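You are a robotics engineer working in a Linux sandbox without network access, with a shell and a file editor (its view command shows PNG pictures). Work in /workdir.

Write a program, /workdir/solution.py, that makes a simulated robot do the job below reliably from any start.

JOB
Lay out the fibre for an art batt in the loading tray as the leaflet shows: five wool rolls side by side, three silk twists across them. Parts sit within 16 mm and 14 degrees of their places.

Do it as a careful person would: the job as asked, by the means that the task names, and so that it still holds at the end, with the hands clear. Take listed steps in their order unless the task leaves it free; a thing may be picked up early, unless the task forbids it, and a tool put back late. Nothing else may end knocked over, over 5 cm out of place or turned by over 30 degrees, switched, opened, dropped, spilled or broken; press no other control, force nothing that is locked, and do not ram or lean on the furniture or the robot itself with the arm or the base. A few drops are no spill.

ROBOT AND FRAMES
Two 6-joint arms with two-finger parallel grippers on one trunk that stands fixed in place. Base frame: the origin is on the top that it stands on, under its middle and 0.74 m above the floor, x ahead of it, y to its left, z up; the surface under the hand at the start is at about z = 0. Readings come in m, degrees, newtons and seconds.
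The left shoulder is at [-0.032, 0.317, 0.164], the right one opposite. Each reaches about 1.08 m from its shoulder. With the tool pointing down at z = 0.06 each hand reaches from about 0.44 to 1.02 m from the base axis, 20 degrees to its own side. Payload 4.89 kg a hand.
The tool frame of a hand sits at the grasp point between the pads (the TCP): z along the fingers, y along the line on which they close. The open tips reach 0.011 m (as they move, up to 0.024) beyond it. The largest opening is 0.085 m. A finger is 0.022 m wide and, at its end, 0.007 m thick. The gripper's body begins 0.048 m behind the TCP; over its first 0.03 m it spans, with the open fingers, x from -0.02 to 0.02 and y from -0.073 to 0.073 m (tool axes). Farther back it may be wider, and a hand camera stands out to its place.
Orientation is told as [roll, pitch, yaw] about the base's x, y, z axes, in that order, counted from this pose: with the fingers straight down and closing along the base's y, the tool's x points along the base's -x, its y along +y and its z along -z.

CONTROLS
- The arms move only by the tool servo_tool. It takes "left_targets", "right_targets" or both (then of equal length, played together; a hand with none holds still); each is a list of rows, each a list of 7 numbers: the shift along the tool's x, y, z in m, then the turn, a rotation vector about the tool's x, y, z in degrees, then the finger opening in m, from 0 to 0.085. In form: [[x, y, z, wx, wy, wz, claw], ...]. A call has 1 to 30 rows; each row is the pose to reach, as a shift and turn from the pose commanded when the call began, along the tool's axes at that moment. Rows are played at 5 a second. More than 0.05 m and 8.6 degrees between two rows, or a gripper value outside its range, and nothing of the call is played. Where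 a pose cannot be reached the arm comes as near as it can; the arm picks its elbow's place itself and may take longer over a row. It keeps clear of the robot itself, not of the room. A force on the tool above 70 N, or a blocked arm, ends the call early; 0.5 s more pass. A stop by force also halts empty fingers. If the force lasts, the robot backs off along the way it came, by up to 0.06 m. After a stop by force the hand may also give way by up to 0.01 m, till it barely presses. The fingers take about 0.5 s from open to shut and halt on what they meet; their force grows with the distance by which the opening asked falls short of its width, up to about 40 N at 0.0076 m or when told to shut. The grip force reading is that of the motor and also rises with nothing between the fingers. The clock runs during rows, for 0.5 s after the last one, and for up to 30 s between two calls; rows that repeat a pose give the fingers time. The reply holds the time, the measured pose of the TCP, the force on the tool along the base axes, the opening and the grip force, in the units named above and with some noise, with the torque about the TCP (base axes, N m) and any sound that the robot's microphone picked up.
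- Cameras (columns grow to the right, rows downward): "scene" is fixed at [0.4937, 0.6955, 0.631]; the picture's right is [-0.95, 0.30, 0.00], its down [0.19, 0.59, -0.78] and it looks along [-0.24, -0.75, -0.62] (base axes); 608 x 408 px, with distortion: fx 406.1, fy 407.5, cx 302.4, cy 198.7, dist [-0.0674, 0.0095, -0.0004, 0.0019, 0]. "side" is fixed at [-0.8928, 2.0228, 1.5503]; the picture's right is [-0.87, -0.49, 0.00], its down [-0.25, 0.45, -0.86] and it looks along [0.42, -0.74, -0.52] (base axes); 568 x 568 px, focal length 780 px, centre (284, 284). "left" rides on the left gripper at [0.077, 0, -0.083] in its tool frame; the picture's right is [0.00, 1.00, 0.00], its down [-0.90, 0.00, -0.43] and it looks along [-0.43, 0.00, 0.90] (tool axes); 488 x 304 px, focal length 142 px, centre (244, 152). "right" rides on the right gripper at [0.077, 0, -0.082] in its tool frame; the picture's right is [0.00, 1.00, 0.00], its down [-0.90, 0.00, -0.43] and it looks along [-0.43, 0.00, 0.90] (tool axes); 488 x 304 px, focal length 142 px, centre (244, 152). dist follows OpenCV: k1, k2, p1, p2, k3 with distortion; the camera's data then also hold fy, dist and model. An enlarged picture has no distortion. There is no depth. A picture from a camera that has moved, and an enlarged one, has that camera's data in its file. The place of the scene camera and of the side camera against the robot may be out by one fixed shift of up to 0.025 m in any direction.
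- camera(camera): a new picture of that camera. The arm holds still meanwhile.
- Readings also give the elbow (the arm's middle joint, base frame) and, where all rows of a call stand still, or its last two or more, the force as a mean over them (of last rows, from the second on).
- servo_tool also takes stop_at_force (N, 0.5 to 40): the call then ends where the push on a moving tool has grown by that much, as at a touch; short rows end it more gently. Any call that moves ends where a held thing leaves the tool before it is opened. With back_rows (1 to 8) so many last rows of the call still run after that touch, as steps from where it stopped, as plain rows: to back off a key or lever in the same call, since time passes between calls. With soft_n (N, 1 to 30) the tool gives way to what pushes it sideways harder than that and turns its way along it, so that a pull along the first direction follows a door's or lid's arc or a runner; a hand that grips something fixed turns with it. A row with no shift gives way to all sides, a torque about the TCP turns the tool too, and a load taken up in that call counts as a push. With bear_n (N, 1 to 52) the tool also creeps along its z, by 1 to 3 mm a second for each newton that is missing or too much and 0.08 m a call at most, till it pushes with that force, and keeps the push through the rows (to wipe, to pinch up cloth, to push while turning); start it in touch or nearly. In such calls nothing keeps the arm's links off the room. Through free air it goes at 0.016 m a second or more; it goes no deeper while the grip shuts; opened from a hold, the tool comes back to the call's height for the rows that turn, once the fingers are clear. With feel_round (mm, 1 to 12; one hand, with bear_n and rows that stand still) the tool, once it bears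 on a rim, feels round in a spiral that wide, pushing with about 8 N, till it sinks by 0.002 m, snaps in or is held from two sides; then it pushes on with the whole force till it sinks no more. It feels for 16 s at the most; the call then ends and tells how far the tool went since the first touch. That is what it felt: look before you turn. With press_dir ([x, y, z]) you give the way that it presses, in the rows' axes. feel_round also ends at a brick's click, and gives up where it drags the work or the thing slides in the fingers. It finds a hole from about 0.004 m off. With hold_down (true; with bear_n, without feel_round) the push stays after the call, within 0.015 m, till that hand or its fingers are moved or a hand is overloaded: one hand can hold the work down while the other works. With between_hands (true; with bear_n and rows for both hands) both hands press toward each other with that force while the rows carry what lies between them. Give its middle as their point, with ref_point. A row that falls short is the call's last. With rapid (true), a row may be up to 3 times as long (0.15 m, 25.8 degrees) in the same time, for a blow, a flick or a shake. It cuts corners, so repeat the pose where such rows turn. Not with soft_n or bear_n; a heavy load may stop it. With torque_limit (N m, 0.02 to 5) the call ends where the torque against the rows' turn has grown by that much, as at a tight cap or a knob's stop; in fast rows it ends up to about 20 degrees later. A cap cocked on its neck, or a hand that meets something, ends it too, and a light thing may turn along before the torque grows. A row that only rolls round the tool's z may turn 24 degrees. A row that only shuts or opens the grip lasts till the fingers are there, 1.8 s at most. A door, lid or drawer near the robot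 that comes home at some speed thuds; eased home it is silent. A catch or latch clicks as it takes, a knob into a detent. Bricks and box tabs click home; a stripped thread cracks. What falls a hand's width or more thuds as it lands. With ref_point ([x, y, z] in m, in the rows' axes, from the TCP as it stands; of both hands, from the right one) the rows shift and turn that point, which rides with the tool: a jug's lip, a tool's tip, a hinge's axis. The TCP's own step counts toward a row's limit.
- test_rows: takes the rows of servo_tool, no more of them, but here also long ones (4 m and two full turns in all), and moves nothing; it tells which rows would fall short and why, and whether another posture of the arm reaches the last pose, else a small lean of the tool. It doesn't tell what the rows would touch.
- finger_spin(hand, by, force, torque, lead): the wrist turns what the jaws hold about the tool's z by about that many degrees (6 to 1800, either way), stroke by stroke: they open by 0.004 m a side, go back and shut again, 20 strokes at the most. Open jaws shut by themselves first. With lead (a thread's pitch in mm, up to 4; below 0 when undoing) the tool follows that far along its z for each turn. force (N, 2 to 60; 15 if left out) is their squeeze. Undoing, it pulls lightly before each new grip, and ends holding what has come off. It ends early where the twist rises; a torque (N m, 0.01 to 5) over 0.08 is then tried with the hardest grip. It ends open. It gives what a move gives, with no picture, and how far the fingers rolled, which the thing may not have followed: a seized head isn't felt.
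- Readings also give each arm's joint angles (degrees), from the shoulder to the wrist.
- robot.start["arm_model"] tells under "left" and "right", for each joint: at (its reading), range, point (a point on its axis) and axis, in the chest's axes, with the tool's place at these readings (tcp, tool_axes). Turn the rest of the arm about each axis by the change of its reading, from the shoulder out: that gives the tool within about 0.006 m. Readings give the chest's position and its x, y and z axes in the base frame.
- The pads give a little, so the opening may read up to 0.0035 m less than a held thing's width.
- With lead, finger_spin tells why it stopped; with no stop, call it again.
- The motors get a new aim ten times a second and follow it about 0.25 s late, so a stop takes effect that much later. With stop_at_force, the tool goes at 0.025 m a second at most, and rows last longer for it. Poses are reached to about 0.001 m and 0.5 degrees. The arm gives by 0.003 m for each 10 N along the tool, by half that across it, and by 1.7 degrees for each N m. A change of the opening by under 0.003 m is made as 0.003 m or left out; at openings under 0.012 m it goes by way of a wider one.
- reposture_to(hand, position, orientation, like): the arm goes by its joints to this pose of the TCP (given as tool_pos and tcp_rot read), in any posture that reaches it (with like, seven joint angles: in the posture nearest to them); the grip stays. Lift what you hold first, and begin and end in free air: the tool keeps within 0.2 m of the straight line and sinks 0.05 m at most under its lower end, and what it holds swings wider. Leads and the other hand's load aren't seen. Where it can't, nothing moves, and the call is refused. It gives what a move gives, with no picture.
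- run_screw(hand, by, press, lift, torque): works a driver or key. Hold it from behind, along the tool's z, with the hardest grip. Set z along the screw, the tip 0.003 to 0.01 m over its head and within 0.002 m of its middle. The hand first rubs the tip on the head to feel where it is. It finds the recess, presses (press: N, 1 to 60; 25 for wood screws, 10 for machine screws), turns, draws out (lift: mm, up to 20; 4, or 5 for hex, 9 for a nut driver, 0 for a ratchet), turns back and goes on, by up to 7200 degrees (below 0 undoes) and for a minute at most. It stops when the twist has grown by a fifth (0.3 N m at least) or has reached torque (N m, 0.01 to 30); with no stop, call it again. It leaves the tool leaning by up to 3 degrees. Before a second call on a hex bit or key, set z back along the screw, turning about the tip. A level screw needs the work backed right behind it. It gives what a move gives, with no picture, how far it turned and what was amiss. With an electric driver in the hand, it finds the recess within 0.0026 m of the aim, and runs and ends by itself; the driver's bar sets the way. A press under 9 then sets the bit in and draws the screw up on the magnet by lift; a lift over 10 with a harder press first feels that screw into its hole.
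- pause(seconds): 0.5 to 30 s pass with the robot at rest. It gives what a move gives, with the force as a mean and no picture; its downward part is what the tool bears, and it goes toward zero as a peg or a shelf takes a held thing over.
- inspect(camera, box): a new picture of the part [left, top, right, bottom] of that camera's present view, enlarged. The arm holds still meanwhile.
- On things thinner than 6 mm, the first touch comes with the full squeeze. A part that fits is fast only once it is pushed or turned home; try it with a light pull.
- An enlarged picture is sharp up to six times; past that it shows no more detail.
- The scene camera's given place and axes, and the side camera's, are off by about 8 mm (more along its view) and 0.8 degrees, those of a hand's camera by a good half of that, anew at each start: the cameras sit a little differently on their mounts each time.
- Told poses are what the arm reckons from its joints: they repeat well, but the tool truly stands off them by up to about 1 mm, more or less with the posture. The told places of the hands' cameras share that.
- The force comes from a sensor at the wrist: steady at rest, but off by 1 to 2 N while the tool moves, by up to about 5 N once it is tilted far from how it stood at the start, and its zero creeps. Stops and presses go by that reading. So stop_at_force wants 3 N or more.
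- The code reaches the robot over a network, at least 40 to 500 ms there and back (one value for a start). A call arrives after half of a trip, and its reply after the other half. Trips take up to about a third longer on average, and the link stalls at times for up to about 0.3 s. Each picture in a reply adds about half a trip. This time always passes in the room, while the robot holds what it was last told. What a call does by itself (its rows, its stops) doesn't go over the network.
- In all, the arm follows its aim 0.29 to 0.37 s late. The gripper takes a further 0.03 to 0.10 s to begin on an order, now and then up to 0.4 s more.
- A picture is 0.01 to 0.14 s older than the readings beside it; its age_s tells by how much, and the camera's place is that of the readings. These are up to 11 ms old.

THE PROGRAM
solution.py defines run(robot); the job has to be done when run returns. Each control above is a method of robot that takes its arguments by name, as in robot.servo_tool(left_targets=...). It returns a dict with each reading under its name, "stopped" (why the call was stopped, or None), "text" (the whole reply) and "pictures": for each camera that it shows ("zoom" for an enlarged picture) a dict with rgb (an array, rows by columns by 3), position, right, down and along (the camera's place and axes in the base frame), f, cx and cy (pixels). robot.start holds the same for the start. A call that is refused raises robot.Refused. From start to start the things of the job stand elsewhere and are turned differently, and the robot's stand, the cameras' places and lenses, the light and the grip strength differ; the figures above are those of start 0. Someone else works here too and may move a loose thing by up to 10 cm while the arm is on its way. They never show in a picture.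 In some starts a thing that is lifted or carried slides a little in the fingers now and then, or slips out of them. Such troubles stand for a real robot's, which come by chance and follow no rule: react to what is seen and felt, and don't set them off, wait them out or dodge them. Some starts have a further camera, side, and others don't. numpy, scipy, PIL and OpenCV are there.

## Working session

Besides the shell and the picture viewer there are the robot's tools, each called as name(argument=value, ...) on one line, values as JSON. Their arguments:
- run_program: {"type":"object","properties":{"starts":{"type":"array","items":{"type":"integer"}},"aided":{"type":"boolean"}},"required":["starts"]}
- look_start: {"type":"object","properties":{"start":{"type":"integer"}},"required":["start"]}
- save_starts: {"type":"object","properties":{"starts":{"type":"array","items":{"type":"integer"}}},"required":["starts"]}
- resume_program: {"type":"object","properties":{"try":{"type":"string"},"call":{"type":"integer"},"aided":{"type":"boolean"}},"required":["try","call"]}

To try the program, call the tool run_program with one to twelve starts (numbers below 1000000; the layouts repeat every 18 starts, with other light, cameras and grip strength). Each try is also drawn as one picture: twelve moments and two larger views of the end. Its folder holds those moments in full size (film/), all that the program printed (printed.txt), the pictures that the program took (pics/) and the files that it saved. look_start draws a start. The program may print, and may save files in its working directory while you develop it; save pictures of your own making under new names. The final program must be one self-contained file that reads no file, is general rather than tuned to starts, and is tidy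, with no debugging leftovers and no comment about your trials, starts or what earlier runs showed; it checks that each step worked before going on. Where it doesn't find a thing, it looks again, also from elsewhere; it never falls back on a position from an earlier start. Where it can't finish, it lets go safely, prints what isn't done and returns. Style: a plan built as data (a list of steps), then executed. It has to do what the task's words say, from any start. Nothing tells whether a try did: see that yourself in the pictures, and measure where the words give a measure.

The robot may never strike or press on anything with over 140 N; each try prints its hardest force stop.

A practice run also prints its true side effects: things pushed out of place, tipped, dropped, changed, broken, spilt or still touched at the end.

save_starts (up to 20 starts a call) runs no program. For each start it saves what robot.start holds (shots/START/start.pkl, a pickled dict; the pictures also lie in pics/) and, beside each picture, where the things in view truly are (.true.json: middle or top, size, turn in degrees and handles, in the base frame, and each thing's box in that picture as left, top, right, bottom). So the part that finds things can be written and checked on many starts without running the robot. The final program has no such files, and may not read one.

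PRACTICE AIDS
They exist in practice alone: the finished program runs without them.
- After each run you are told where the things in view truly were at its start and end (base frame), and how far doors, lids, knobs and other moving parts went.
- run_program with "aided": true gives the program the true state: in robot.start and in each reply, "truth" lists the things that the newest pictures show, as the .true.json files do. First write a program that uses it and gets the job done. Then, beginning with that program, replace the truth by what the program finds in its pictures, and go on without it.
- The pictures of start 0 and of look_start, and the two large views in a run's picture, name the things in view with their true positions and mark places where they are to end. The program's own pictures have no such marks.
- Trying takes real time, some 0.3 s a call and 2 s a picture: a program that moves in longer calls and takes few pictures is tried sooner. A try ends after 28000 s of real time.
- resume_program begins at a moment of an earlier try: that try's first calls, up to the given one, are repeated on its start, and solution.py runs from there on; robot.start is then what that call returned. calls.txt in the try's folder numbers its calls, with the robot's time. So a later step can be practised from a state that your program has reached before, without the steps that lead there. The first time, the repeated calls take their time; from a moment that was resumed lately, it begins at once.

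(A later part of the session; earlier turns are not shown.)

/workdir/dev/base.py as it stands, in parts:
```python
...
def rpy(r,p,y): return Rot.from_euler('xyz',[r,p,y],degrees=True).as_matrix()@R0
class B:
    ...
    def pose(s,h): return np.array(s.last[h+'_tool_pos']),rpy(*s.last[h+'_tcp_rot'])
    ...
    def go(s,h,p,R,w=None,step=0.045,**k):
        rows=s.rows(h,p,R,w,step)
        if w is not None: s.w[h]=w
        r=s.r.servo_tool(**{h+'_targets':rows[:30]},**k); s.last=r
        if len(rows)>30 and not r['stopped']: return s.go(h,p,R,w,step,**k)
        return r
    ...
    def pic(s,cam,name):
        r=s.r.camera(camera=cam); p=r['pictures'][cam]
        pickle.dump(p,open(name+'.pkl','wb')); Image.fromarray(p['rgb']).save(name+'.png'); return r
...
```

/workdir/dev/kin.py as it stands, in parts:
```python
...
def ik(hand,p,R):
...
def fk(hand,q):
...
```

View /workdir/pics/m.png

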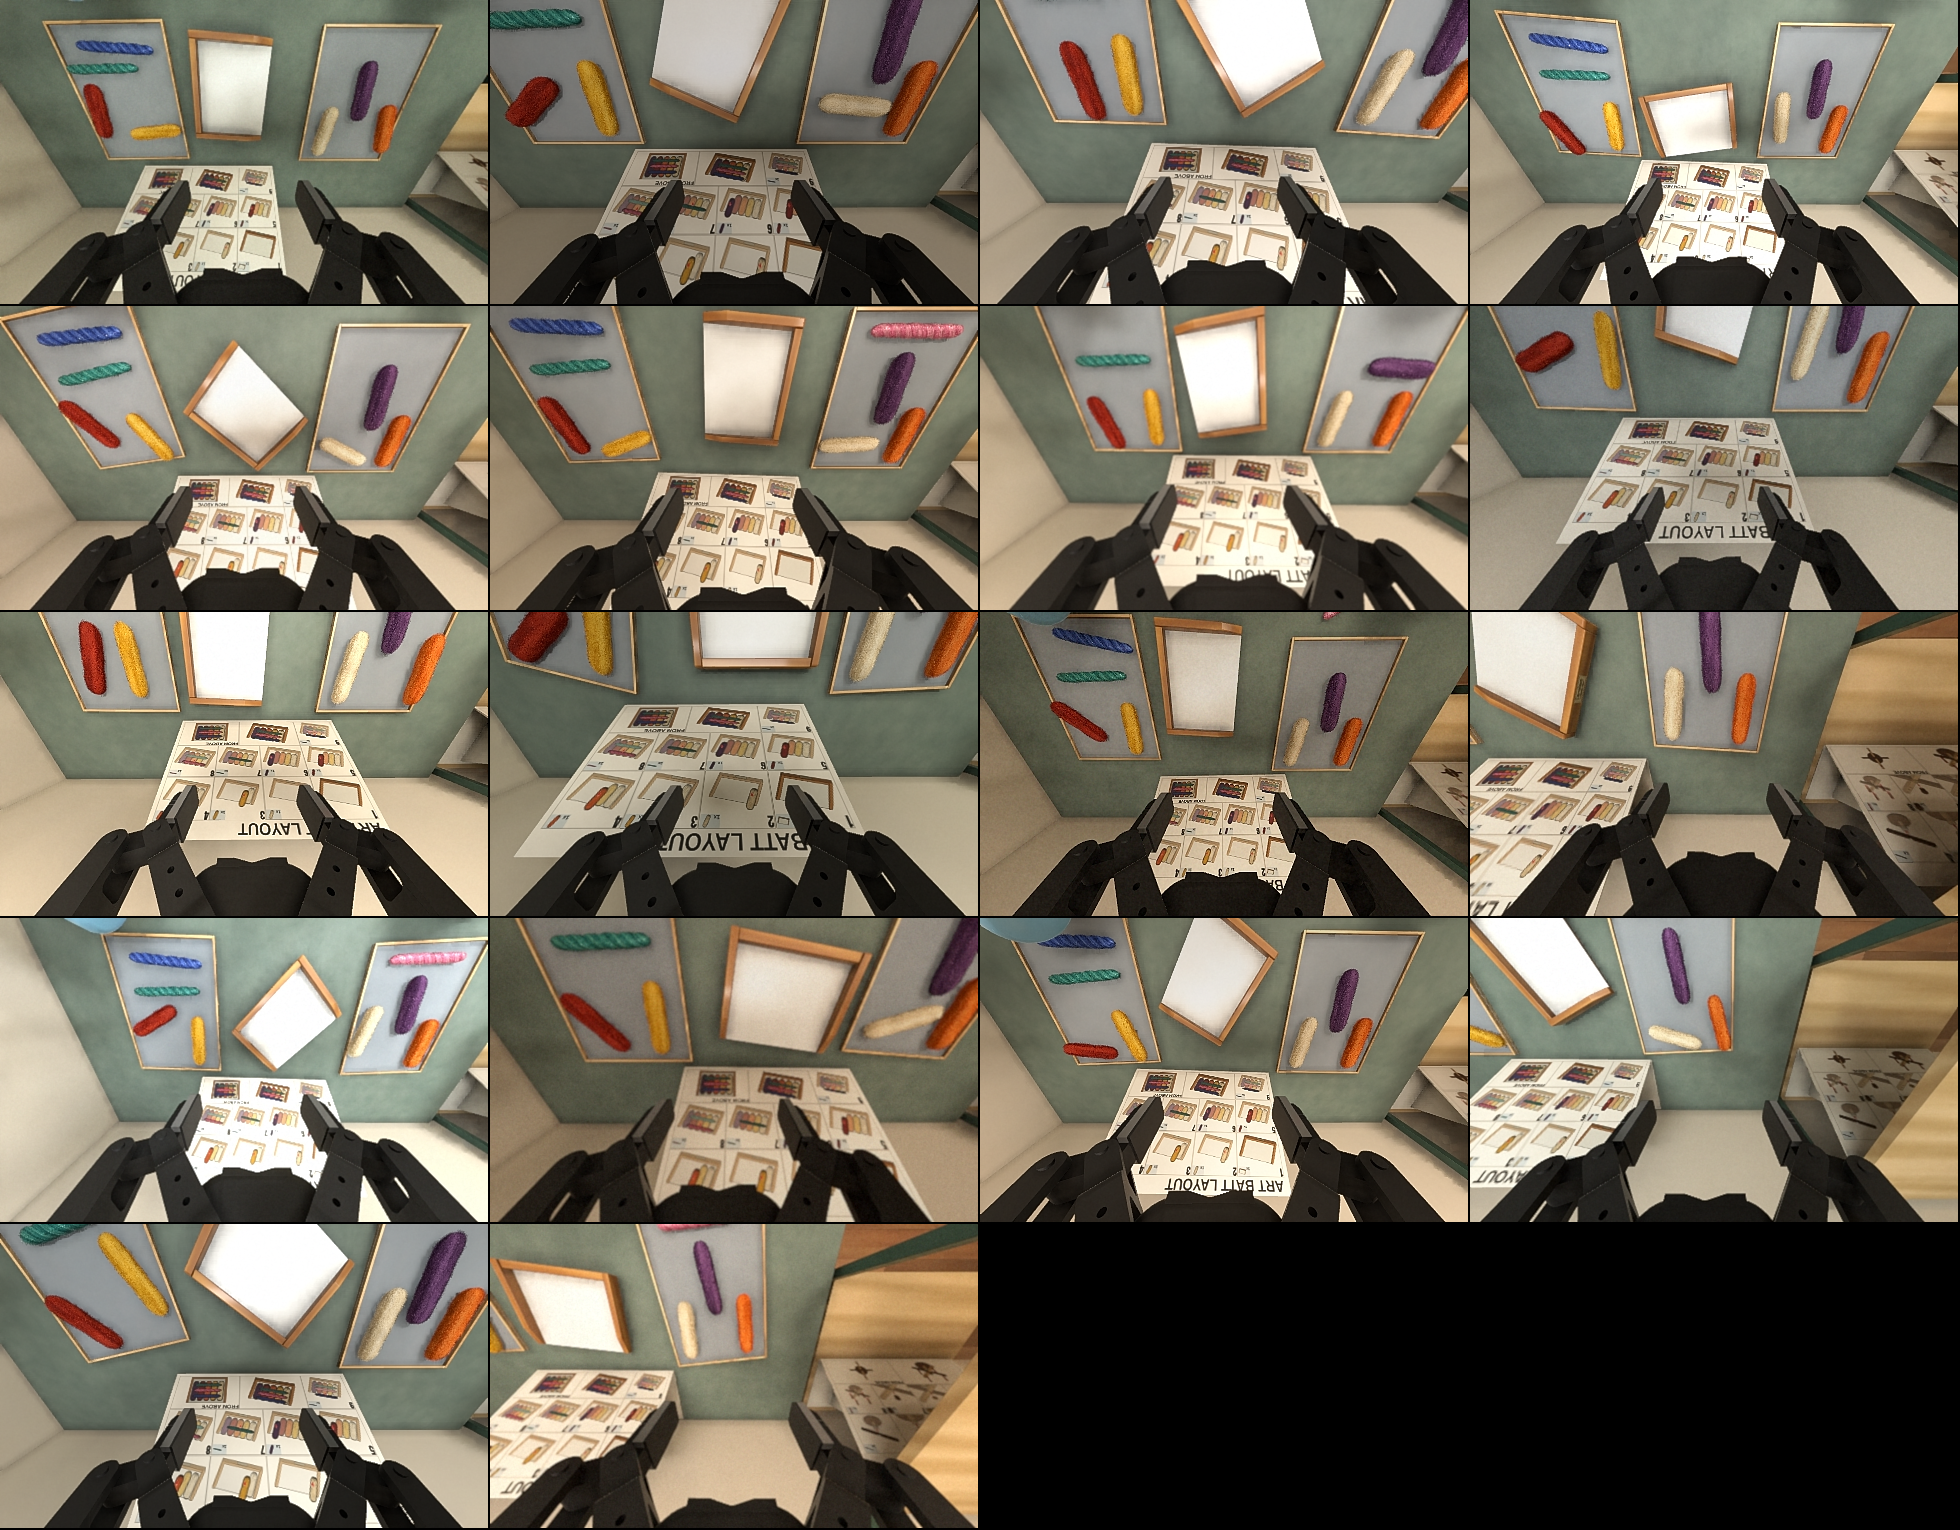

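```bash
cd /workdir; cat > dev/fitreach.py <<'E'
import sys,pickle,re,collections; sys.path.insert(0,'/workdir/dev')
from kin import *; from base import *
D=pickle.load(open('/workdir/runs/005_start5/reach.pkl','rb'))
print(collections.Counter(re.sub(r'[-\d.]+','N',re.sub(r'row [\d, ]+','rows ',d['text'])) for d in D).most_common(14))
print([d['text'] for d in D if 'short' not in d['text']][:3])
def seg(a,b,c,d):
    t=np.linspace(0,1,25)[:,None]; P=a+(b-a)*t; v=d-c
    s=np.clip((P-c)@v/(v@v+1e-12),0,1)[:,None]
    return np.linalg.norm(P-c-s*v,axis=1).min()
def caps(h,q):
    f=fk(h,q); n=f['n']; b=f['b']; R=f['R']; p=f['p']
    C=dict(base=(b-0.164*Z,b+0.02*Z,.06),shoulder=(f['sh']+0.1*n,f['sh']-0.02*n,.06),upper=(f['sh'],f['sh']+0.4*f['e1'],.05),
      elbow=(f['el']-0.14*n,f['el']-0.02*n,.055),fore=(f['el'],f['w1'],.038),w1=(f['w1']+.02*n,f['w2']+.007*n,.04),w2=(f['w2']-.01*f['a'],f['c']+.01*f['a'],.04),
      w3=(f['c']-.02*f['tz'],p-0.12*f['tz'],.04),grip=(p+R@[0,-.045,-.05],p+R@[0,.045,-.05],.028),tip=(p+R@[0,-.04,0],p+R@[0,.04,0],.012),cam=(p+R@[.04,0,-.11],p+R@[.085,0,-.095],.025))
    return C
body=dict(foot=(np.array([0,0,0.]),np.array([0,0,.05]),.05),pole=(np.array([0,0,.05]),np.array([-.12,0,.7]),.025))
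def pairs(h,q,qo):
    A=caps(h,q); O=caps('right' if h=='left' else 'left',qo); o={}
    for a in ('w1','w2','w3','grip','tip','cam'):
        for b in ('base','shoulder','upper'): o[a+'-'+b]=seg(*A[a][:2],*A[b][:2])-A[a][2]-A[b][2]
    for a in ('grip','tip','cam'): o[a+'-fore']=seg(*A[a][:2],*A['fore'][:2])-A[a][2]-A['fore'][2]
    for a in list(A)[2:]:
        for b in body: o[a+'-'+b]=seg(*A[a][:2],*body[b][:2])-A[a][2]-body[b][2]
        for b in O: o[a+'-O'+b]=seg(*A[a][:2],*O[b][:2])-A[a][2]-O[b][2]
    return o
if __name__=='__main__':
  res=collections.defaultdict(list)
  for d in D:
    m=re.search(r'\(row (\d+): ([^;]*);',d['text']); h=d['h']; qo=np.delete(d['q']['right' if h=='left' else 'left'],2)
    def at(i):
        r=d['rows'][i]; q=ik(h,d['p0']+d['R0']@r[:3],d['R0']@Rot.from_rotvec(r[3:6],degrees=True).as_matrix())
        if q is None: return None,None,None
        o=pairs(h,q,qo); k=min(o,key=o.get); return k,o[k],q
    if not m:
        k,v,q=at(29); res[('ok',k)].append(round(v*1000)); continue
    i=int(m[1])-1
    if i==0: continue
    k,v,q=at(i); k0,v0,q0=at(i-1)
    res[(m[2],k)].append((None if v0 is None else round(v0*1000),None if v is None else round(v*1000),d['rows'][0][6]) + ((tuple(map(int,q.round())),) if v is not None and v>0.04 else ()))
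  for k,v in res.items(): print(k,len(v),sorted(v,key=str)[:60] if k[0]!='ok' else sorted(v)[:10])
E
python3 dev/fitreach.py | cut -c1-1200
```

```text
[('every row is in reach', 158), ("left hand would fall short: rows (rows : the arm would meet the robot's body; short by N m and N degrees; no clear posture reaches the last pose from here; it does with the tool turned by [N, N, N] degrees about the base axes)", 83), ("left hand would fall short: rows (rows : the arm would meet the robot's body; short by N m and N degrees; no clear posture reaches the last pose from here)", 83), ('right hand would fall short: rows (rows : the arm would meet the other arm; short by N m and N degrees; no clear posture reaches the last pose from here)', 77), ('right hand would fall short: rows (rows : the arm would meet the other arm; short by N m and N degrees; no clear posture reaches the last pose from here; it does with the tool turned by [N, N, N] degrees about the base axes)', 18), ("left hand would fall short: rows (rows : the arm would meet the robot's body; short by N m and N degrees; another posture of the arm reaches the last pose)", 10), ("right hand would fall short: rows (rows : the arm would meet the robot's body; short by N m and N degrees; no clear posture reaches the last pose from here; it does with the tool turned by [N, N, N] deg
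['every row is in reach', 'every row is in reach', 'every row is in reach']
("the arm would meet the robot's body", 'w1-base') 13 [(34, 27, 0.085), (35, 26, 0.085), (35, 29, 0.085), (36, 29, 0.04), (38, 27, 0.085), (39, 29, 0.04), (39, 31, 0.085), (40, 29, 0.085), (40, 32, 0.085), (40, 34, 0.085), (42, 29, 0.085), (42, 30, 0.04), (43, 33, 0.085)]
('ok', 'grip-shoulder') 26 [20, 26, 42, 45, 46, 48, 48, 49, 51, 51]
("the arm would meet the robot's body", 'cam-shoulder') 64 [(-8, -15, 0.04), (10, -4, 0.04), (10, -6, 0.04), (10, 0, 0.085), (10, 2, 0.04), (11, 0, 0.04), (11, 1, 0.04), (11, 1, 0.04), (11, 4, 0.085), (11, 8, 0.04), (12, -2, 0.04), (12, 2, 0.04), (12, 4, 0.085), (12, 5, 0.04), (12, 6, 0.085), (13, -6, 0.04), (13, 1, 0.04), (13, 4, 0.085), (14, -1, 0.04), (14, -2, 0.04), (14, -3, 0.085), (14, 1, 0.085), (15, -2, 0.085), (15, 3, 0.04), (15, 4, 0.085), (15, 5, 0.04), (15, 6, 0.085), (16, -1, 0.04), (16, 3, 0.04), (17, 0, 0.04), (17, 1, 0.04), (18, 1, 0.085), (2, -6, 0.085), (21, 12, 0.085), (21, 13, 0.085), (21, 16, 0.085), (21, 9, 0.04), (22, 14, 0.04), (22, 8, 0.04), (23, 6, 0.04), (24, 8, 0.04), (26, 20, 0.04), (26, 9, 0.04), (32, 18, 0.04), (32, 20, 0.04), (32, 21, 0.04), (33, 26, 0.085), (36, 22, 0.085), (37, 24, 0.04), (4, -2, 0.04), (42, 22, 0.04), (6, -5, 0.04), (6, 2, 0.085), (7, -4, 0.04), (7, 2, 0.04), (8, -1, 0.04), (8, -13, 0.04), (8, -2, 0.04), (8, -3, 0.04), (8, 2, 0.04)]
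('ok', 'grip-pole') 13 [13, 20, 38, 50, 51, 53, 91, 92, 100, 101]
("the arm would meet the robot's body", 'grip-shoulder') 66 [(12, -14, 0.085), (14, -2, 0.085), (14, 1, 0.04), (14, 6, 0.04), (17, -2, 0.085), (19, 10, 0.085), (19, 14, 0.085), (19, 6, 0.085), (21, 7, 0.04), (23, 9, 0.04), (24, 19, 0.085), (24, 9, 0.04), (25, 11, 0.085), (25, 14, 0.085), (25, 2, 0.04), (25, 20, 0.04), (27, 17, 0.085), (27, 17, 0.085), (27, 4, 0.04), (27, 9, 0.04), (27, 9, 0.04), (28, 13, 0.085), (28, 16, 0.085), (28, 17, 0.085), (28, 20, 0.085), (28, 24, 0.04), (29, 15, 0.04), (29, 19, 0.04), (29, 27, 0.085), (30, 10, 0.04), (30, 16, 0.04), (31, 25, 0.085), (32, 15, 0.04), (32, 18, 0.085), (32, 23, 0.04), (32, 23, 0.085), (33, 24, 0.04), (34, 21, 0.085), (34, 21, 0.085), (34, 23, 0.085), (34, 24, 0.04), (34, 8, 0.04), (35, 17, 0.085), (35, 24, 0.085), (35, 25, 0.04), (36, 18, 0.085), (36, 20, 0.085), (36, 22, 0.04), (36, 25, 0.085), (36, 28, 0.04), (36, 7, 0.04), (37, 22, 0.04), (37, 27, 0.085), (37, 8, 0.04), (39, 23, 0.085), (39, 28, 0.04), (40, 21, 0.04), (41, 26, 0.04), (42, 20, 0.085), (42, 23, 0.085)]
('ok', 'w2-upper') 5 [87, 93, 97, 107, 122]
('ok', 'cam-pole') 20 [-8, 5, 15, 23, 25, 27, 33, 35, 46, 49]
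("the arm would meet the robot's body", 'tip-shoulder') 20 [(11, -3, 0.04), (13, -6, 0.085), (19, 11, 0.085), (21, 6, 0.085), (22, 22, 0.085), (23, 9, 0.085), (24, 11, 0.085), (24, 12, 0.04), (25, 14, 0.085), (28, 26, 0.04), (29, 15, 0.085), (29, 19, 0.04), (29, 19, 0.085), (30, 15, 0.04), (30, 22, 0.04), (33, 24, 0.04), (34, 25, 0.085), (34, 6, 0.04), (35, 2, 0.085), (43, 30, 0.04)]
('ok', 'cam-fore') 8 [76, 77, 89, 97, 97, 106, 113, 116]
('ok', 'cam-shoulder') 15 [9, 15, 15, 26, 27, 42, 49, 52, 55, 60]
('ok', 'grip-foot') 8 [8, 19, 30, 51, 51, 56, 78, 121]
('joint 6 at its end (1 is at the shoulder)', 'w2-pole') 3 [(15, 5, 0.04), (45, 37, 0.04), (87, 80, 0.085, (68, -20, 147, 133, 109, -178))]
('ok', 'tip-foot') 10 [-3, 39, 52, 53, 54, 55, 69, 107, 113, 134]
("the arm would meet the robot's body", 'grip-foot') 3 [(2, -20, 0.085), (4, -8, 0.04), (8, -5, 0.04)]
("the arm would meet the robot's body", 'w3-shoulder') 1 [(42, 43, 0.085, (62, -43, 156, 101, 98, 172))]
('ok', 'w1-base') 5 [50, 56, 58, 68, 70]
('ok', 'tip-pole') 4 [8, 15, 82, 96]
('ok', 'tip-shoulder') 5 [20, 32, 43, 59, 70]
("the arm would meet the robot's body", 'elbow-pole') 4 [(13, -2, 0.085), (15, -12, 0.085), (21, 3, 0.085), (23, -9, 0.04)]
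('ok', 'cam-foot') 8 [12, 17, 69, 91, 98, 107, 133, 134]
('ok', 'w2-pole') 8 [-1, 22, 23, 28, 31, 39, 54, 88]
("the arm would meet the robot's body", 'w3-pole') 1 [(-13, -28, 0.04)]
("the arm would meet the robot's body", 'cam-pole') 4 [(-15, -23, 0.04), (-20, -25, 0.085), (-5, -13, 0.085), (-6, -15, 0.04)]
("the arm would meet the robot's body", 'tip-foot') 1 [(-3, -14, 0.085)]
("the arm would meet the robot's body", 'w2-pole') 7 [(-14, -21, 0.04), (-14, -24, 0.085), (-2, -13, 0.085), (-3, -13, 0.085), (-5, -15, 0.04), (0, -6, 0.085), (25, 6, 0.04)]
('ok', 'grip-fore') 1 [145]
('the arm would meet the other arm', 'cam-Oshoulder') 35 [(-1, -5, 0.085), (-2, -12, 0.085), (-2, -16, 0.085), (-2, -17, 0.085), (-5, -13, 0.085), (-6, -13, 0.04), (-8, -22, 0.04), (0, -9, 0.04), (1, -5, 0.04), (1, -6, 0.085), (10, -1, 0.085), (10, -2, 0.04), (10, -4, 0.04), (10, 3, 0.085), (13, 1, 0.04), (14, -2, 0.085), (14, 5, 0.04), (14, 6, 0.04), (14, 9, 0.085), (15, 1, 0.04), (18, 9, 0.085), (19, 7, 0.04), (2, -1, 0.085), (2, -7, 0.04), (20, 5, 0.04), (23, 9, 0.04), (24, 7, 0.085), (27, 16, 0.04), (28, 14, 0.085), (3, -9, 0.085), (4, -6, 0.04), (4, -7, 0.085), (4, 1, 0.04), (6, -3, 0.085), (9, -4, 0.085)]
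('joint 6 at its end (1 is at the shoulder)', 'cam-Oshoulder') 5 [(120, 121, 0.04, (61, 7, 113, 119, 105, 179)), (20, 18, 0.04), (27, 25, 0.04), (70, 70, 0.04, (58, 17, 116, 133, 80, 180)), (89, 90, 0.085, (63, 8, 104, 104, 87, -178))]
('joint 6 at its end (1 is at the shoulder)', 'w2-Oupper') 1 [(23, 14, 0.04)]
('joint 6 at its end (1 is at the shoulder)', 'grip-Oshoulder') 3 [(107, 99, 0.085, (60, 8, 112, 127, 99, -177)), (24, 22, 0.04), (5, -5, 0.04)]
('ok', 'cam-Oshoulder') 7 [6, 18, 20, 43, 46, 93, 122]
('the arm would meet the other arm', 'cam-Oupper') 10 [(15, 11, 0.085), (17, 2, 0.04), (19, 15, 0.085), (20, 10, 0.04), (20, 9, 0.04), (21, 8, 0.04), (27, 8, 0.04), (28, 16, 0.085), (5, 2, 0.085), (9, 1, 0.04)]
('the arm would meet the other arm', 'grip-Oshoulder') 42 [(10, -3, 0.085), (10, -4, 0.04), (10, -5, 0.04), (10, 4, 0.085), (11, -1, 0.04), (11, 1, 0.085), (11, 2, 0.04), (11, 2, 0.04), (11, 3, 0.04), (11, 3, 0.085), (12, 2, 0.04), (12, 3, 0.085), (12, 5, 0.04), (12, 7, 0.085), (13, 5, 0.04), (14, -2, 0.04), (14, 1, 0.04), (14, 1, 0.04), (15, -1, 0.04), (15, -1, 0.085), (15, 5, 0.085), (15, 5, 0.085), (16, 7, 0.04), (17, 1, 0.04), (17, 4, 0.04), (19, 13, 0.04), (20, 13, 0.085), (21, 7, 0.04), (23, 13, 0.085), (24, 20, 0.04), (3, -12, 0.04), (31, 25, 0.04), (6, -1, 0.04), (6, -11, 0.085), (6, -3, 0.085), (7, -11, 0.085), (7, -2, 0.04), (7, -5, 0.04), (8, -3, 0.085), (9, -2, 0.085), (9, -4, 0.085), (9, 4, 0.085)]
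('the arm would meet the other arm', 'w3-Oshoulder') 1 [(21, 11, 0.085)]
('the arm would meet the other arm', 'w2-Oupper') 3 [(26, 19, 0.085), (6, -5, 0.04), (7, -7, 0.085)]
('ok', 'grip-Oshoulder') 6 [33, 39, 41, 76, 78, 92]
('ok', 'cam-Oupper') 4 [-10, 11, 43, 65]
('joint 6 at its end (1 is at the shoulder)', 'cam-Oupper') 1 [(36, 31, 0.085)]
('ok', 'w2-Oupper') 4 [16, 17, 21, 37]
('the arm would meet the other arm', 'w2-pole') 1 [(19, 13, 0.085)]
('the arm would meet the other arm', 'tip-Oshoulder') 3 [(14, 0, 0.085), (19, 6, 0.04), (27, 19, 0.04)]
('ok', 'tip-Oshoulder') 1 [10]
```

```bash
cd /workdir; cat > dev/fitreach2.py <<'E'
import sys,pickle,re,collections; sys.path.insert(0,'/workdir/dev')
from kin import *; from base import *
from scipy.optimize import minimize
D=pickle.load(open('/workdir/runs/005_start5/reach.pkl','rb'))
S=[]
for d in D:
    m=re.search(r'\(row (\d+): ([^;]*);',d['text']); h=d['h']; o='right' if h=='left' else 'left'; qo=np.delete(d['q'][o],2)
    def at(i):
        r=d['rows'][i]; return ik(h,d['p0']+d['R0']@r[:3],d['R0']@Rot.from_rotvec(r[3:6],degrees=True).as_matrix())
    if not m: L=[(29,1),(25,1),(20,1)]
    else:
        i=int(m[1])-1
        L=([(i-1,1)] if i>0 else [])+([(i-4,1)] if i>3 else [])+([(i,-1)] if 'meet' in m[2] else [])
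    for i,y in L:
        q=at(i)
        if q is not None: S.append((fk(h,q),fk(o,qo),y))
F={k:np.array([s[0][k] for s in S]) for k in S[0][0]}; O={k:np.array([s[1][k] for s in S]) for k in S[0][0]}; Y=np.array([s[2] for s in S])
P0=dict(sh_out=.03,sh_r=.06,base_r=.07,up_r=.055,own=.02,gy=.045,gz=-.05,gr=.028,ty=.04,tr=.015,cx=.08,cz=-.09,cr=.028,cy=.01,wr=.045,foot=.05,footh=.05,px0=0,px1=-.1,pr=.02,er=.06)
names=list(P0); x0=np.array([P0[k] for k in names])
def ps(P,a,b):
    v=b-a; s=np.clip(((P-a[:,None])*v[:,None]).sum(-1)/((v*v).sum(-1)[:,None]+1e-12),0,1)
    return np.linalg.norm(P-a[:,None]-s[...,None]*v[:,None],axis=-1)
def clear(x):
    p=dict(zip(names,x)); N=len(Y)
    T=np.array([[0,p['gy'],p['gz']],[0,-p['gy'],p['gz']],[0,p['ty'],0],[0,-p['ty'],0],[p['cx'],p['cy'],p['cz']],[p['cx'],-p['cy'],p['cz']],[0,0,-.08],[0,0,-.13],[0,0,-.18],[0,0,-.25]])
    r=np.array([p['gr']]*2+[p['tr']]*2+[p['cr']]*2+[p['wr']]*4+[p['wr']]*3)
    H=np.concatenate([F['p'][:,None]+np.einsum('nij,kj->nki',F['R'],T),np.stack([F['w2'],F['w1'],(F['w2']+F['c'])/2],1)],1)
    A=np.stack([F['el']-.14*F['n'],F['el']]+[F['el']+t*(F['w1']-F['el']) for t in (.25,.5,.75)]+[F['sh']+t*F['e1'] for t in(.2,.3)],1); ra=np.array([p['er']]*2+[.04]*3+[.05]*2)
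    def cap(G): return [(G['b']-.164*Z,G['b'],p['base_r']),(G['b'],G['sh']-p['sh_out']*G['n'],p['sh_r']),(G['sh'],G['sh']+.425*G['e1'],p['up_r'])]
    one=np.ones((N,1))
    body=[(one*[0,0,0],one*[0,0,p['footh']],p['foot']),(one*[p['px0'],0,.05],one*[p['px1'],0,.7],p['pr'])]
    c=[(ps(H,a,b)-r-rr-p['own']).min(1) for a,b,rr in cap(F)]
    HA=np.concatenate([H,A],1); rA=np.r_[r,ra]
    c+=[(ps(HA,a,b)-rA-rr).min(1) for a,b,rr in cap(O)+body]
    return np.min(c,0)
def loss(x): return (np.logaddexp(0,-Y*clear(x)/.002)).sum()+(((x-x0)/.015)**2).sum()
r=minimize(loss,x0,method='Powell',options=dict(maxiter=6)); print(r.fun,dict(zip(names,r.x.round(4).tolist())))
c=clear(r.x); print('ok lowest',np.sort(c[Y>0])[:15].round(4)); print('fail highest',np.sort(c[Y<0])[-15:].round(4))
E
time python3 dev/fitreach2.py
```

```text
283.89377108804905 {'sh_out': 0.0209, 'sh_r': 0.0546, 'base_r': 0.0684, 'up_r': 0.0679, 'own': 0.0116, 'gy': 0.0583, 'gz': -0.0505, 'gr': 0.0266, 'ty': 0.0424, 'tr': 0.0206, 'cx': 0.0763, 'cz': -0.1135, 'cr': 0.0319, 'cy': 0.0007, 'wr': 0.0544, 'foot': 0.0392, 'footh': 0.0539, 'px0': -0.0055, 'px1': -0.1369, 'pr': 0.012, 'er': 0.0704}
ok lowest [-0.0209 -0.0197 -0.0192 -0.013  -0.011  -0.0104 -0.0102 -0.0077 -0.0071
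 -0.0061 -0.0057 -0.005  -0.0049 -0.0045 -0.0044]
fail highest [0.0036 0.0039 0.0046 0.0046 0.005  0.0055 0.0056 0.006  0.0064 0.0073
 0.0074 0.0075 0.0079 0.0092 0.0115]
real	0m37.501s
user	0m31.892s
sys	0m5.581s
```

```bash
cd /workdir; cat > dev/cases.py <<'E'
import sys,json,glob,itertools; sys.path.insert(0,'/workdir/dev')
from kin import *; from base import *
p={'sh_out': 0.0209, 'sh_r': 0.0546, 'base_r': 0.0684, 'up_r': 0.0679, 'own': 0.0116, 'gy': 0.0583, 'gz': -0.0505, 'gr': 0.0266, 'ty': 0.0424, 'tr': 0.0206, 'cx': 0.0763, 'cz': -0.1135, 'cr': 0.0319, 'cy': 0.0007, 'wr': 0.0544, 'foot': 0.0392, 'footh': 0.0539, 'px0': -0.0055, 'px1': -0.1369, 'pr': 0.012, 'er': 0.0704}
def ps(P,a,b):
    v=b-a; s=np.clip((P-a)@v/(v@v),0,1); return np.linalg.norm(P-a-s[:,None]*v,axis=1)
T=np.array([[0,p['gy'],p['gz']],[0,-p['gy'],p['gz']],[0,p['ty'],0],[0,-p['ty'],0],[p['cx'],0,p['cz']],[0,0,-.08],[0,0,-.13],[0,0,-.18],[0,0,-.25]])
r=np.array([p['gr']]*2+[p['tr']]*2+[p['cr']]+[p['wr']]*7)
def clear(F,O):
    H=np.vstack([F['p']+T@F['R'].T,F['w2'],F['w1'],(F['w2']+F['c'])/2])
    A=np.array([F['el']-.14*F['n'],F['el']]+[F['el']+t*(F['w1']-F['el']) for t in (.25,.5,.75)]+[F['sh']+t*F['e1'] for t in(.2,.3)]); ra=np.array([p['er']]*2+[.04]*3+[.05]*2)
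    def cap(G): return [(G['b']-.164*Z,G['b'],p['base_r']),(G['b'],G['sh']-p['sh_out']*G['n'],p['sh_r']),(G['sh'],G['sh']+.425*G['e1'],p['up_r'])]
    body=[(0*Z,Z*p['footh'],p['foot']),(np.array([p['px0'],0,.05]),np.array([p['px1'],0,.7]),p['pr'])]
    c=[(ps(H,a,b)-r-rr-p['own']).min() for a,b,rr in cap(F)]
    c+=[(ps(np.vstack([H,A]),a,b)-np.r_[r,ra]-rr).min() for a,b,rr in cap(O)+body+[(O['el'],O['w1'],.05),(O['c'],O['p'],.09)]]
    return min(c)
def things(i):
    th={}
    for f in glob.glob(f'/workdir/shots/{i}/pics/*.true.json'):
        for t in json.load(open(f))['things']: th[t['name'].split()[0]]=t
    return th
if __name__=='__main__':
  C=sorted(itertools.product(range(-40,41,10),range(-30,31,10),(-.06,-.04,-.02,0,.02,.04,.06),(0,180)),key=lambda c:abs(c[0])/2+abs(c[1])*1.2+abs(c[2])*300)
  for i in range(18):
    th=things(i)
    for n in ('teal','pink','blue','purple','red'):
        t=th[n]; out=[]
        for h,parks in (('left',[-20]),('right',[-20])):
          if (h=='left')==(t['centre'][1]<0): parks=[-30,0,45]
          for pk in parks:
            O=fk('right' if h=='left' else 'left',[pk,-15,100,85,90,0]); best=None
            for pi,ro,off,fl in C:
                y=np.radians(t['yaw']); P=np.array(t['centre'])+off*np.array([np.cos(y),np.sin(y),0])+[0,0,.014]
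                R=rpy(ro,pi,t['yaw']+fl); q=ik(h,P,R)
                if q is None or q[2]>162 or q[2]<12 or abs(q[5])>172: continue
                c=clear(fk(h,q),O)
                if c>.010: best=(h,pk,pi,ro,off); break
            out.append(best)
        if not any(b and b[2:]==(0,0,0) and (b[0]=='left')==(t['centre'][1]>0) for b in out): print(i,n,t['centre'][:2],t['yaw'],out)
E
time python3 dev/cases.py
```

```text
0 teal [0.274, -0.394] -89.0 [('left', -30, -10, 0, 0), ('left', 0, -10, 0, 0), ('left', 45, -40, -10, -0.06), ('right', -20, 0, -10, 0)]
0 pink [0.047, 0.198] 103.0 [('left', -20, -10, 0, 0), ('right', -30, -10, 0, 0), ('right', 0, -30, 0, 0), ('right', 45, -20, 0, 0)]
0 blue [0.232, -0.348] -93.0 [('left', -30, -20, 10, 0), ('left', 0, 0, 0, 0), ('left', 45, -40, 0, -0.04), ('right', -20, -30, 0, 0)]
1 teal [0.302, -0.365] -88.0 [('left', -30, 0, 0, 0), ('left', 0, -10, 0, 0), ('left', 45, -40, -10, 0), ('right', -20, -10, 0, 0)]
1 pink [0.088, 0.217] 85.0 [('left', -20, -20, 0, 0), ('right', -30, -20, 0, 0), ('right', 0, -30, 0, -0.02), ('right', 45, -20, 0, 0)]
1 blue [0.175, -0.345] 92.0 [('left', -30, -40, -30, 0.06), ('left', 0, -10, -10, 0), ('left', 45, -40, 0, 0.06), ('right', -20, -40, 0, 0.02)]
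2 teal [0.258, -0.273] -90.0 [('left', -30, -10, 0, 0), ('left', 0, 0, 0, 0), ('left', 45, -30, 0, 0), ('right', -20, -10, 0, 0)]
2 pink [0.208, 0.407] -95.0 [('left', -20, 0, -30, 0), ('right', -30, 0, -20, 0), ('right', 0, 0, 0, -0.06), None]
2 blue [0.192, -0.245] -86.0 [('left', -30, -40, 0, 0), ('left', 0, 0, 0, 0), ('left', 45, -40, 0, 0), ('right', -20, -10, 0, 0)]
3 teal [0.295, -0.367] -91.0 [('left', -30, 0, 0, 0), ('left', 0, -10, 0, 0), ('left', 45, -40, -10, 0), ('right', -20, -20, 0, 0)]
3 pink [0.075, 0.247] -63.0 [('left', -20, -20, 0, 0), ('right', -30, -40, 0, 0.02), ('right', 0, -40, 0, 0.02), ('right', 45, -30, 0, 0)]
3 blue [0.23, -0.353] -97.0 [('left', -30, -20, 10, 0), ('left', 0, 0, 0, 0), ('left', 45, -40, 0, -0.04), ('right', -20, -30, 0, 0)]
4 teal [0.273, -0.392] -79.0 [('left', -30, -10, 0, 0), ('left', 0, -10, 0, 0), ('left', 45, -40, -20, -0.04), ('right', -20, 0, -10, 0)]
4 pink [0.076, 0.182] 74.0 [('left', -20, -10, 0, 0), ('right', -30, -10, 0, 0), ('right', 0, -10, 0, -0.02), ('right', 45, -10, 0, -0.02)]
4 blue [0.208, -0.392] -85.0 [('left', -30, 0, -20, 0), ('left', 0, 0, 0, -0.04), ('left', 45, -40, -30, -0.06), ('right', -20, 0, -20, -0.02)]
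5 teal [0.27, -0.405] -86.0 [('left', -30, -10, 0, 0), ('left', 0, -10, 0, 0), ('left', 45, -40, -20, -0.04), ('right', -20, 0, -10, 0)]
5 pink [0.21, 0.29] -91.0 [('left', -20, -20, 0, 0), ('right', -30, -40, 0, 0.02), ('right', 0, 0, 0, 0), ('right', 45, -40, 0, 0)]
5 blue [0.205, -0.398] -92.0 [('left', -30, 0, -20, 0), ('left', 0, 0, 0, -0.04), ('left', 45, -40, -30, -0.06), ('right', -20, -40, 0, -0.04)]
6 teal [0.252, -0.315] -88.0 [('left', -30, 0, -10, 0), ('left', 0, 0, 0, 0), ('left', 45, -40, 0, -0.02), ('right', -20, -20, 0, 0)]
6 pink [0.033, 0.215] -126.0 [('left', -20, -20, 0, 0), ('right', -30, -10, 0, 0), ('right', 0, -30, -20, 0), ('right', 45, -10, 0, 0)]
6 blue [0.037, -0.227] 80.0 [('left', -30, -20, 0, 0), ('left', 0, -40, 0, 0.04), ('left', 45, -20, 0, 0), ('right', -20, -20, 0, 0)]
6 purple [0.264, 0.342] 87.0 [('left', -20, 0, -10, 0), ('right', -30, -10, 0, 0), ('right', 0, 0, 0, 0), ('right', 45, -40, 0, -0.04)]
7 teal [0.298, -0.364] -90.0 [('left', -30, 0, 0, 0), ('left', 0, -10, 0, 0), ('left', 45, -40, -10, 0), ('right', -20, -20, 0, 0)]
7 pink [0.103, 0.184] 105.0 [('left', -20, -10, 0, 0), ('right', -30, -10, 0, 0), ('right', 0, -20, 0, 0), ('right', 45, -20, 0, 0)]
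7 blue [0.214, -0.384] 74.0 [('left', -30, 0, -20, 0), ('left', 0, 0, 0, 0), ('left', 45, -40, -10, 0.06), ('right', -20, -40, 0, 0)]
8 pink [0.222, 0.305] -91.0 [('left', -20, -30, 0, 0), ('right', -30, -40, 0, 0.02), ('right', 0, 0, 0, 0), ('right', 45, -40, 0, 0)]
8 blue [0.235, -0.312] -94.0 [('left', -30, -40, 0, 0), ('left', 0, 0, 0, 0), ('left', 45, -40, 0, 0), ('right', -20, -20, 0, 0)]
9 teal [0.272, -0.288] -102.0 [('left', -30, 0, 0, 0), ('left', 0, 0, 0, 0), ('left', 45, -30, 0, 0), ('right', -20, -10, 0, 0)]
9 pink [0.212, 0.335] -89.0 [('left', -20, -40, 0, 0), ('right', -30, -30, -10, 0), ('right', 0, 0, 0, 0), ('right', 45, -40, 0, 0.04)]
9 blue [0.211, -0.263] -108.0 [('left', -30, -30, 0, 0), ('left', 0, 0, 0, 0), ('left', 45, -40, 0, 0), ('right', -20, -10, 0, 0)]
10 teal [0.262, -0.357] -88.0 [('left', -30, -20, 0, 0), ('left', 0, 0, 0, 0), ('left', 45, -40, 0, -0.04), ('right', -20, 0, -10, 0)]
10 pink [0.11, 0.262] 119.0 [('left', -20, -20, 0, 0), ('right', -30, -40, 0, -0.04), ('right', 0, -40, 0, -0.02), ('right', 45, -40, 0, 0)]
10 blue [0.193, -0.325] 79.0 [('left', -30, -40, 0, 0.06), ('left', 0, 0, 0, 0), ('left', 45, -40, 0, 0.02), ('right', -20, -30, 0, 0)]
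11 pink [0.211, 0.461] -95.0 [('left', -20, -30, -10, 0), ('right', -30, 0, -10, 0), ('right', 0, 0, 0, -0.02), None]
11 blue [0.214, -0.248] -94.0 [('left', -30, -30, 0, 0), ('left', 0, 0, 0, 0), ('left', 45, -40, 0, 0.02), ('right', -20, -10, 0, 0)]
12 pink [0.211, 0.364] -89.0 [('left', -20, 0, -20, 0), ('right', -30, -20, -10, 0), ('right', 0, 0, 0, 0), ('right', 45, -40, 0, 0.06)]
12 blue [0.212, -0.26] -96.0 [('left', -30, -30, 0, 0), ('left', 0, 0, 0, 0), ('left', 45, -40, 0, 0.02), ('right', -20, -10, 0, 0)]
13 pink [0.208, 0.374] -96.0 [('left', -20, 0, -20, 0), ('right', -30, 0, -20, 0), ('right', 0, 0, 0, 0.02), ('right', 45, -40, 20, 0.06)]
13 blue [0.101, -0.254] 122.0 [('left', -30, -20, 0, 0.04), ('left', 0, -20, -20, 0.06), ('left', 45, -30, 0, 0), ('right', -20, -30, 0, 0)]
14 teal [0.259, -0.376] -86.0 [('left', -30, -20, 0, 0), ('left', 0, -10, 0, 0), ('left', 45, -40, -20, -0.02), ('right', -20, 0, -10, 0)]
14 pink [0.05, 0.253] 64.0 [('left', -20, -30, 0, 0), ('right', -30, -20, 0, 0), ('right', 0, -30, -20, -0.04), ('right', 45, -10, 0, -0.04)]
14 blue [0.194, -0.368] -92.0 [('left', -30, -10, 30, 0), ('left', 0, -10, 0, -0.02), ('left', 45, -40, -10, -0.06), ('right', -20, -40, 0, -0.02)]
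15 pink [0.213, 0.356] -88.0 [('left', -20, -40, 0, 0), ('right', -30, -20, -10, 0), ('right', 0, 0, 0, 0), ('right', 45, -40, 0, 0.06)]
15 blue [0.096, -0.231] 102.0 [('left', -30, -30, 0, 0), ('left', 0, -20, 0, 0.06), ('left', 45, -30, 0, 0), ('right', -20, -20, 0, 0)]
16 teal [0.265, -0.303] -76.0 [('left', -30, 0, 0, 0), ('left', 0, 0, 0, 0), ('left', 45, -40, 0, -0.02), ('right', -20, -20, 0, 0)]
16 pink [0.054, 0.271] -120.0 [('left', -20, -30, 0, 0), ('right', -30, -30, 0, 0), ('right', 0, -40, -20, 0.04), ('right', 45, -10, 0, 0.06)]
16 blue [0.197, -0.341] 93.0 [('left', -30, -10, 20, -0.02), ('left', 0, -10, 0, 0), ('left', 45, -40, 0, 0.06), ('right', -20, -40, 0, 0)]
17 pink [0.21, 0.421] -84.0 [('left', -20, 0, -20, 0.02), ('right', -30, 0, -20, 0), ('right', 0, 0, 0, 0.04), None]
17 blue [0.197, -0.239] -91.0 [('left', -30, -30, 0, 0), ('left', 0, 0, 0, 0), ('left', 45, -40, 0, 0.02), ('right', -20, -10, 0, 0)]
real	0m13.771s
user	0m13.837s
sys	0m0.035s
```

```bash
cd /workdir; cat dev/base.py dev/kin.py > solution.py; cat >> solution.py <<'E'
def run(robot):
    b=B(robot); T={}
    def upd(r):
        tr=r.get('truth') or []
        if isinstance(tr,dict): tr=tr.get('things',[])
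        for t in tr: T[t['name'].split()[0]]=t
    upd(robot.start); print(type(robot.start['truth']),list(T))
    def st(h,tag):
        r=b.last; print(tag,r['time_s'],r[h+'_tool_pos'],r[h+'_tcp_rot'],r[h+'_force'],r[h+'_width'],r[h+'_grasp_force'],r['stopped'])
    def pause(): b.last=robot.pause(seconds=.5)
    h='left'
    b.go(h,[0.35,0.11,0.15],rpy(0,0,0)); st(h,'a'); pause(); st(h,'a2')
    def touch(x,y,w,yaw,z0):
        b.go(h,[x,y,0.08],rpy(0,0,yaw),w)
        b.go(h,[x,y,z0],rpy(0,0,yaw),w); pause(); st(h,'pre')
        b.go(h,[x,y,z0-.03],rpy(0,0,yaw),step=.0015,stop_at_force=4); st(h,f'touch {x} {y} {w}'); pause(); st(h,'  after')
        b.go(h,[x,y,0.08],rpy(0,0,yaw))
    for w in (0.085,0.06,0.045,0.034,0.02,0.0): touch(0.35,0.11,w,90,0.035)
    print(b.last['text'])
    touch(0.312,-0.033,0.02,0,0.05)
    touch(0.312,-0.11,0.02,90,0.05)
    touch(0.318,0.0525,0.0,0,0.07)
    touch(0.25,0.2,0.02,0,0.05)
    tr=T['white']; ty=np.radians(tr['yaw']); ex=np.array([np.cos(ty),np.sin(ty),0]); ey=np.cross(Z,ex); c=np.array(tr['centre'])*[1,1,0]
    def wrap(a): return (a+90)%180-90
    for k,(n,h,x) in enumerate([('cream','left',-.082),('orange','left',-.041),('purple','left',0)]):
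        t=T[n]; P=np.array(t['centre']); yaw=wrap(t['yaw'])
        b.go(h,[P[0],P[1],0.12],rpy(0,0,yaw),0.055); upd(b.pic(h,f'{n}_hover'))
        b.go(h,[P[0],P[1],0.039],rpy(0,0,yaw)); st(h,'down'); upd(b.pic(h,f'{n}_down'))
        for w in (0.04,0.036,0.033,0.03,0.027,0.024)[:6 if k==0 else 4]:
            b.go(h,*b.pose(h),w); st(h,f'close {w}')
        b.go(h,[P[0],P[1],0.12],rpy(0,0,yaw)); st(h,'up'); upd(b.pic(h,f'{n}_held')); print(T[n])
        Q=c+x*ex+.008*ey; yaw=wrap(tr['yaw']+90)
        b.go(h,[Q[0],Q[1],0.12],rpy(0,0,yaw)); upd(b.pic(h,f'{n}_over')); print(T[n])
        b.go(h,[Q[0],Q[1],0.065],rpy(0,0,yaw)); st(h,'pre')
        b.go(h,[Q[0],Q[1],0.035],rpy(0,0,yaw),step=.0015,stop_at_force=4); st(h,'set')
        upd(b.pic(h,f'{n}_set')); print(T[n])
        b.go(h,*b.pose(h),0.039); st(h,'open')
        b.go(h,[Q[0],Q[1],0.12],rpy(0,0,yaw)); upd(b.pic(h,f'{n}_done')); print(Q,yaw,T[n])
E
```

```text
(no output)
```

run_program(starts=[5], aided=true)

```text
start 5: the program ran to its end; ended at 170 s after 118 calls; force stops 0; side effects: none; picture: runs/006_start5/film.png
truly, at the start (base frame, m): white loading tray middle [0.312, -0.033, 0.017], turned 176.0 degrees; cream wool roll middle [0.441, 0.237, 0.019], turned 93.0 degrees; yellow wool roll middle [0.44, -0.338, 0.02], turned -70.0 degrees; orange wool roll middle [0.42, 0.366, 0.019], turned 0.0 degrees; red wool roll middle [0.398, -0.473, 0.019], turned -167.0 degrees; purple wool roll middle [0.315, 0.29, 0.019], turned 6.0 degrees; teal silk twist middle [0.27, -0.405, 0.014], turned -86.0 degrees; pink silk twist middle [0.21, 0.29, 0.014], turned -91.0 degrees; blue silk twist middle [0.205, -0.398, 0.014], turned -92.0 degrees; art batt leaflet middle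 [0.638, -0.079, 0.133], turned -92.0 degrees; second fibre tray middle [0.325, -0.403, 0.007], turned -88.0 degrees
truly, at the end (base frame, m): white loading tray middle [0.312, -0.033, 0.017], turned 176.0 degrees; cream wool roll middle [0.396, -0.045, 0.027], turned -94.0 degrees; yellow wool roll middle [0.44, -0.338, 0.02], turned -70.0 degrees; orange wool roll middle [0.356, -0.044, 0.027], turned 86.0 degrees; red wool roll middle [0.398, -0.473, 0.019], turned -167.0 degrees; purple wool roll middle [0.312, -0.042, 0.027], turned 86.0 degrees; teal silk twist middle [0.27, -0.405, 0.014], turned -86.0 degrees; pink silk twist middle [0.21, 0.29, 0.014], turned -91.0 degrees; blue silk twist middle [0.205, -0.398, 0.014], turned -92.0 degrees; art batt leaflet middle [0.638, -0.079, 0.133], turned -92.0 degrees; first fibre tray middle [0.345, 0.29, 0.007], turned -90.0 degrees; second fibre tray middle [0.325, -0.403, 0.007], turned -88.0 degrees
0.113]}
{'name': 'orange wool roll', 'centre': [0.351, -0.043, 0.099], 'size': [0.139, 0.034, 0.026], 'yaw': 86.0, 'tilt': 1, 'foot_top_z': [0.086, 0.113]}
pre 143.3 [0.3529, -0.0443, 0.0657] [-0.2, -0.1, 85.9] [-0.1, 0.4, 0.6] 0.034 15.1 None
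set 146.1 [0.3525, -0.0441, 0.0541] [-0.2, -0.1, 85.9] [-1.0, 0.6, 1.5] 0.034 14.9 stopped in row 11 (left hand): the force on the tool changed by as much as was asked; the commanded pose now lies on the row's line, as far along as the tool got
{'name': 'orange wool roll', 'centre': [0.353, -0.044, 0.034], 'size': [0.139, 0.034, 0.026], 'yaw': 86.0, 'tilt': 1, 'foot_top_z': [0.02, 0.047]}
open 147.6 [0.3525, -0.0441, 0.054] [-0.2, -0.1, 85.9] [-0.5, 0.8, 0.7] 0.0392 0.0 None
[ 0.35234207 -0.04384053  0.        ] 86.0 {'name': 'orange wool roll', 'centre': [0.353, -0.044, 0.027], 'size': [0.139, 0.034, 0.026], 'yaw': 86.0, 'tilt': 0, 'foot_top_z': [0.014, 0.04]}
down 153.2 [0.3155, 0.2907, 0.0396] [0.3, 0.2, 6.1] [-0.3, 0.0, 0.5] 0.0551 0.0 None
close 0.04 154.8 [0.3155, 0.2907, 0.0396] [0.3, 0.1, 6.1] [-0.8, 0.3, 0.6] 0.0405 0.0 None
close 0.036 156.1 [0.3162, 0.2907, 0.0395] [0.3, 0.1, 6.1] [-0.8, 0.3, 0.8] 0.0365 0.1 None
close 0.033 157.8 [0.3162, 0.2907, 0.0395] [0.3, 0.1, 6.1] [-0.5, 0.8, 0.6] 0.034 1.6 None
close 0.03 159.0 [0.3162, 0.2907, 0.0395] [0.3, 0.1, 6.1] [-0.8, 0.2, 1.3] 0.034 14.4 None
up 160.2 [0.3145, 0.2897, 0.1202] [-0.1, -0.2, 6.1] [-0.9, 0.6, -0.2] 0.034 14.9 None
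{'name': 'purple wool roll', 'centre': [0.313, 0.29, 0.1], 'size': [0.139, 0.034, 0.026], 'yaw': 6.0, 'tilt': 1, 'foot_top_z': [0.086, 0.113]}
{'name': 'purple wool roll', 'centre': [0.312, -0.042, 0.099], 'size': [0.139, 0.034, 0.026], 'yaw': 86.0, 'tilt': 0, 'foot_top_z': [0.086, 0.113]}
pre 164.7 [0.3117, -0.0404, 0.0647] [-0.3, -0.2, 85.9] [-0.2, -0.2, -0.1] 0.034 14.8 None
set 167.3 [0.3118, -0.0416, 0.0541] [-0.3, -0.1, 85.9] [-0.7, 0.2, 0.8] 0.034 15.1 stopped in row 10 (left hand): the force on the tool changed by as much as was asked; the commanded pose now lies on the row's line, as far along as the tool got
{'name': 'purple wool roll', 'centre': [0.312, -0.042, 0.034], 'size': [0.139, 0.034, 0.026], 'yaw': 86.0, 'tilt': 1, 'foot_top_z': [0.02, 0.047]}
open 168.8 [0.3118, -0.0407, 0.054] [-0.3, 0.2, 86.2] [-0.5, 0.1, 0.4] 0.0392 0.1 None
[ 0.31144195 -0.04098051  0.        ] 86.0 {'name': 'purple wool roll', 'centre': [0.312, -0.042, 0.027], 'size': [0.139, 0.034, 0.026], 'yaw': 86.0, 'tilt': 0, 'foot_top_z': [0.014, 0.04]}
```

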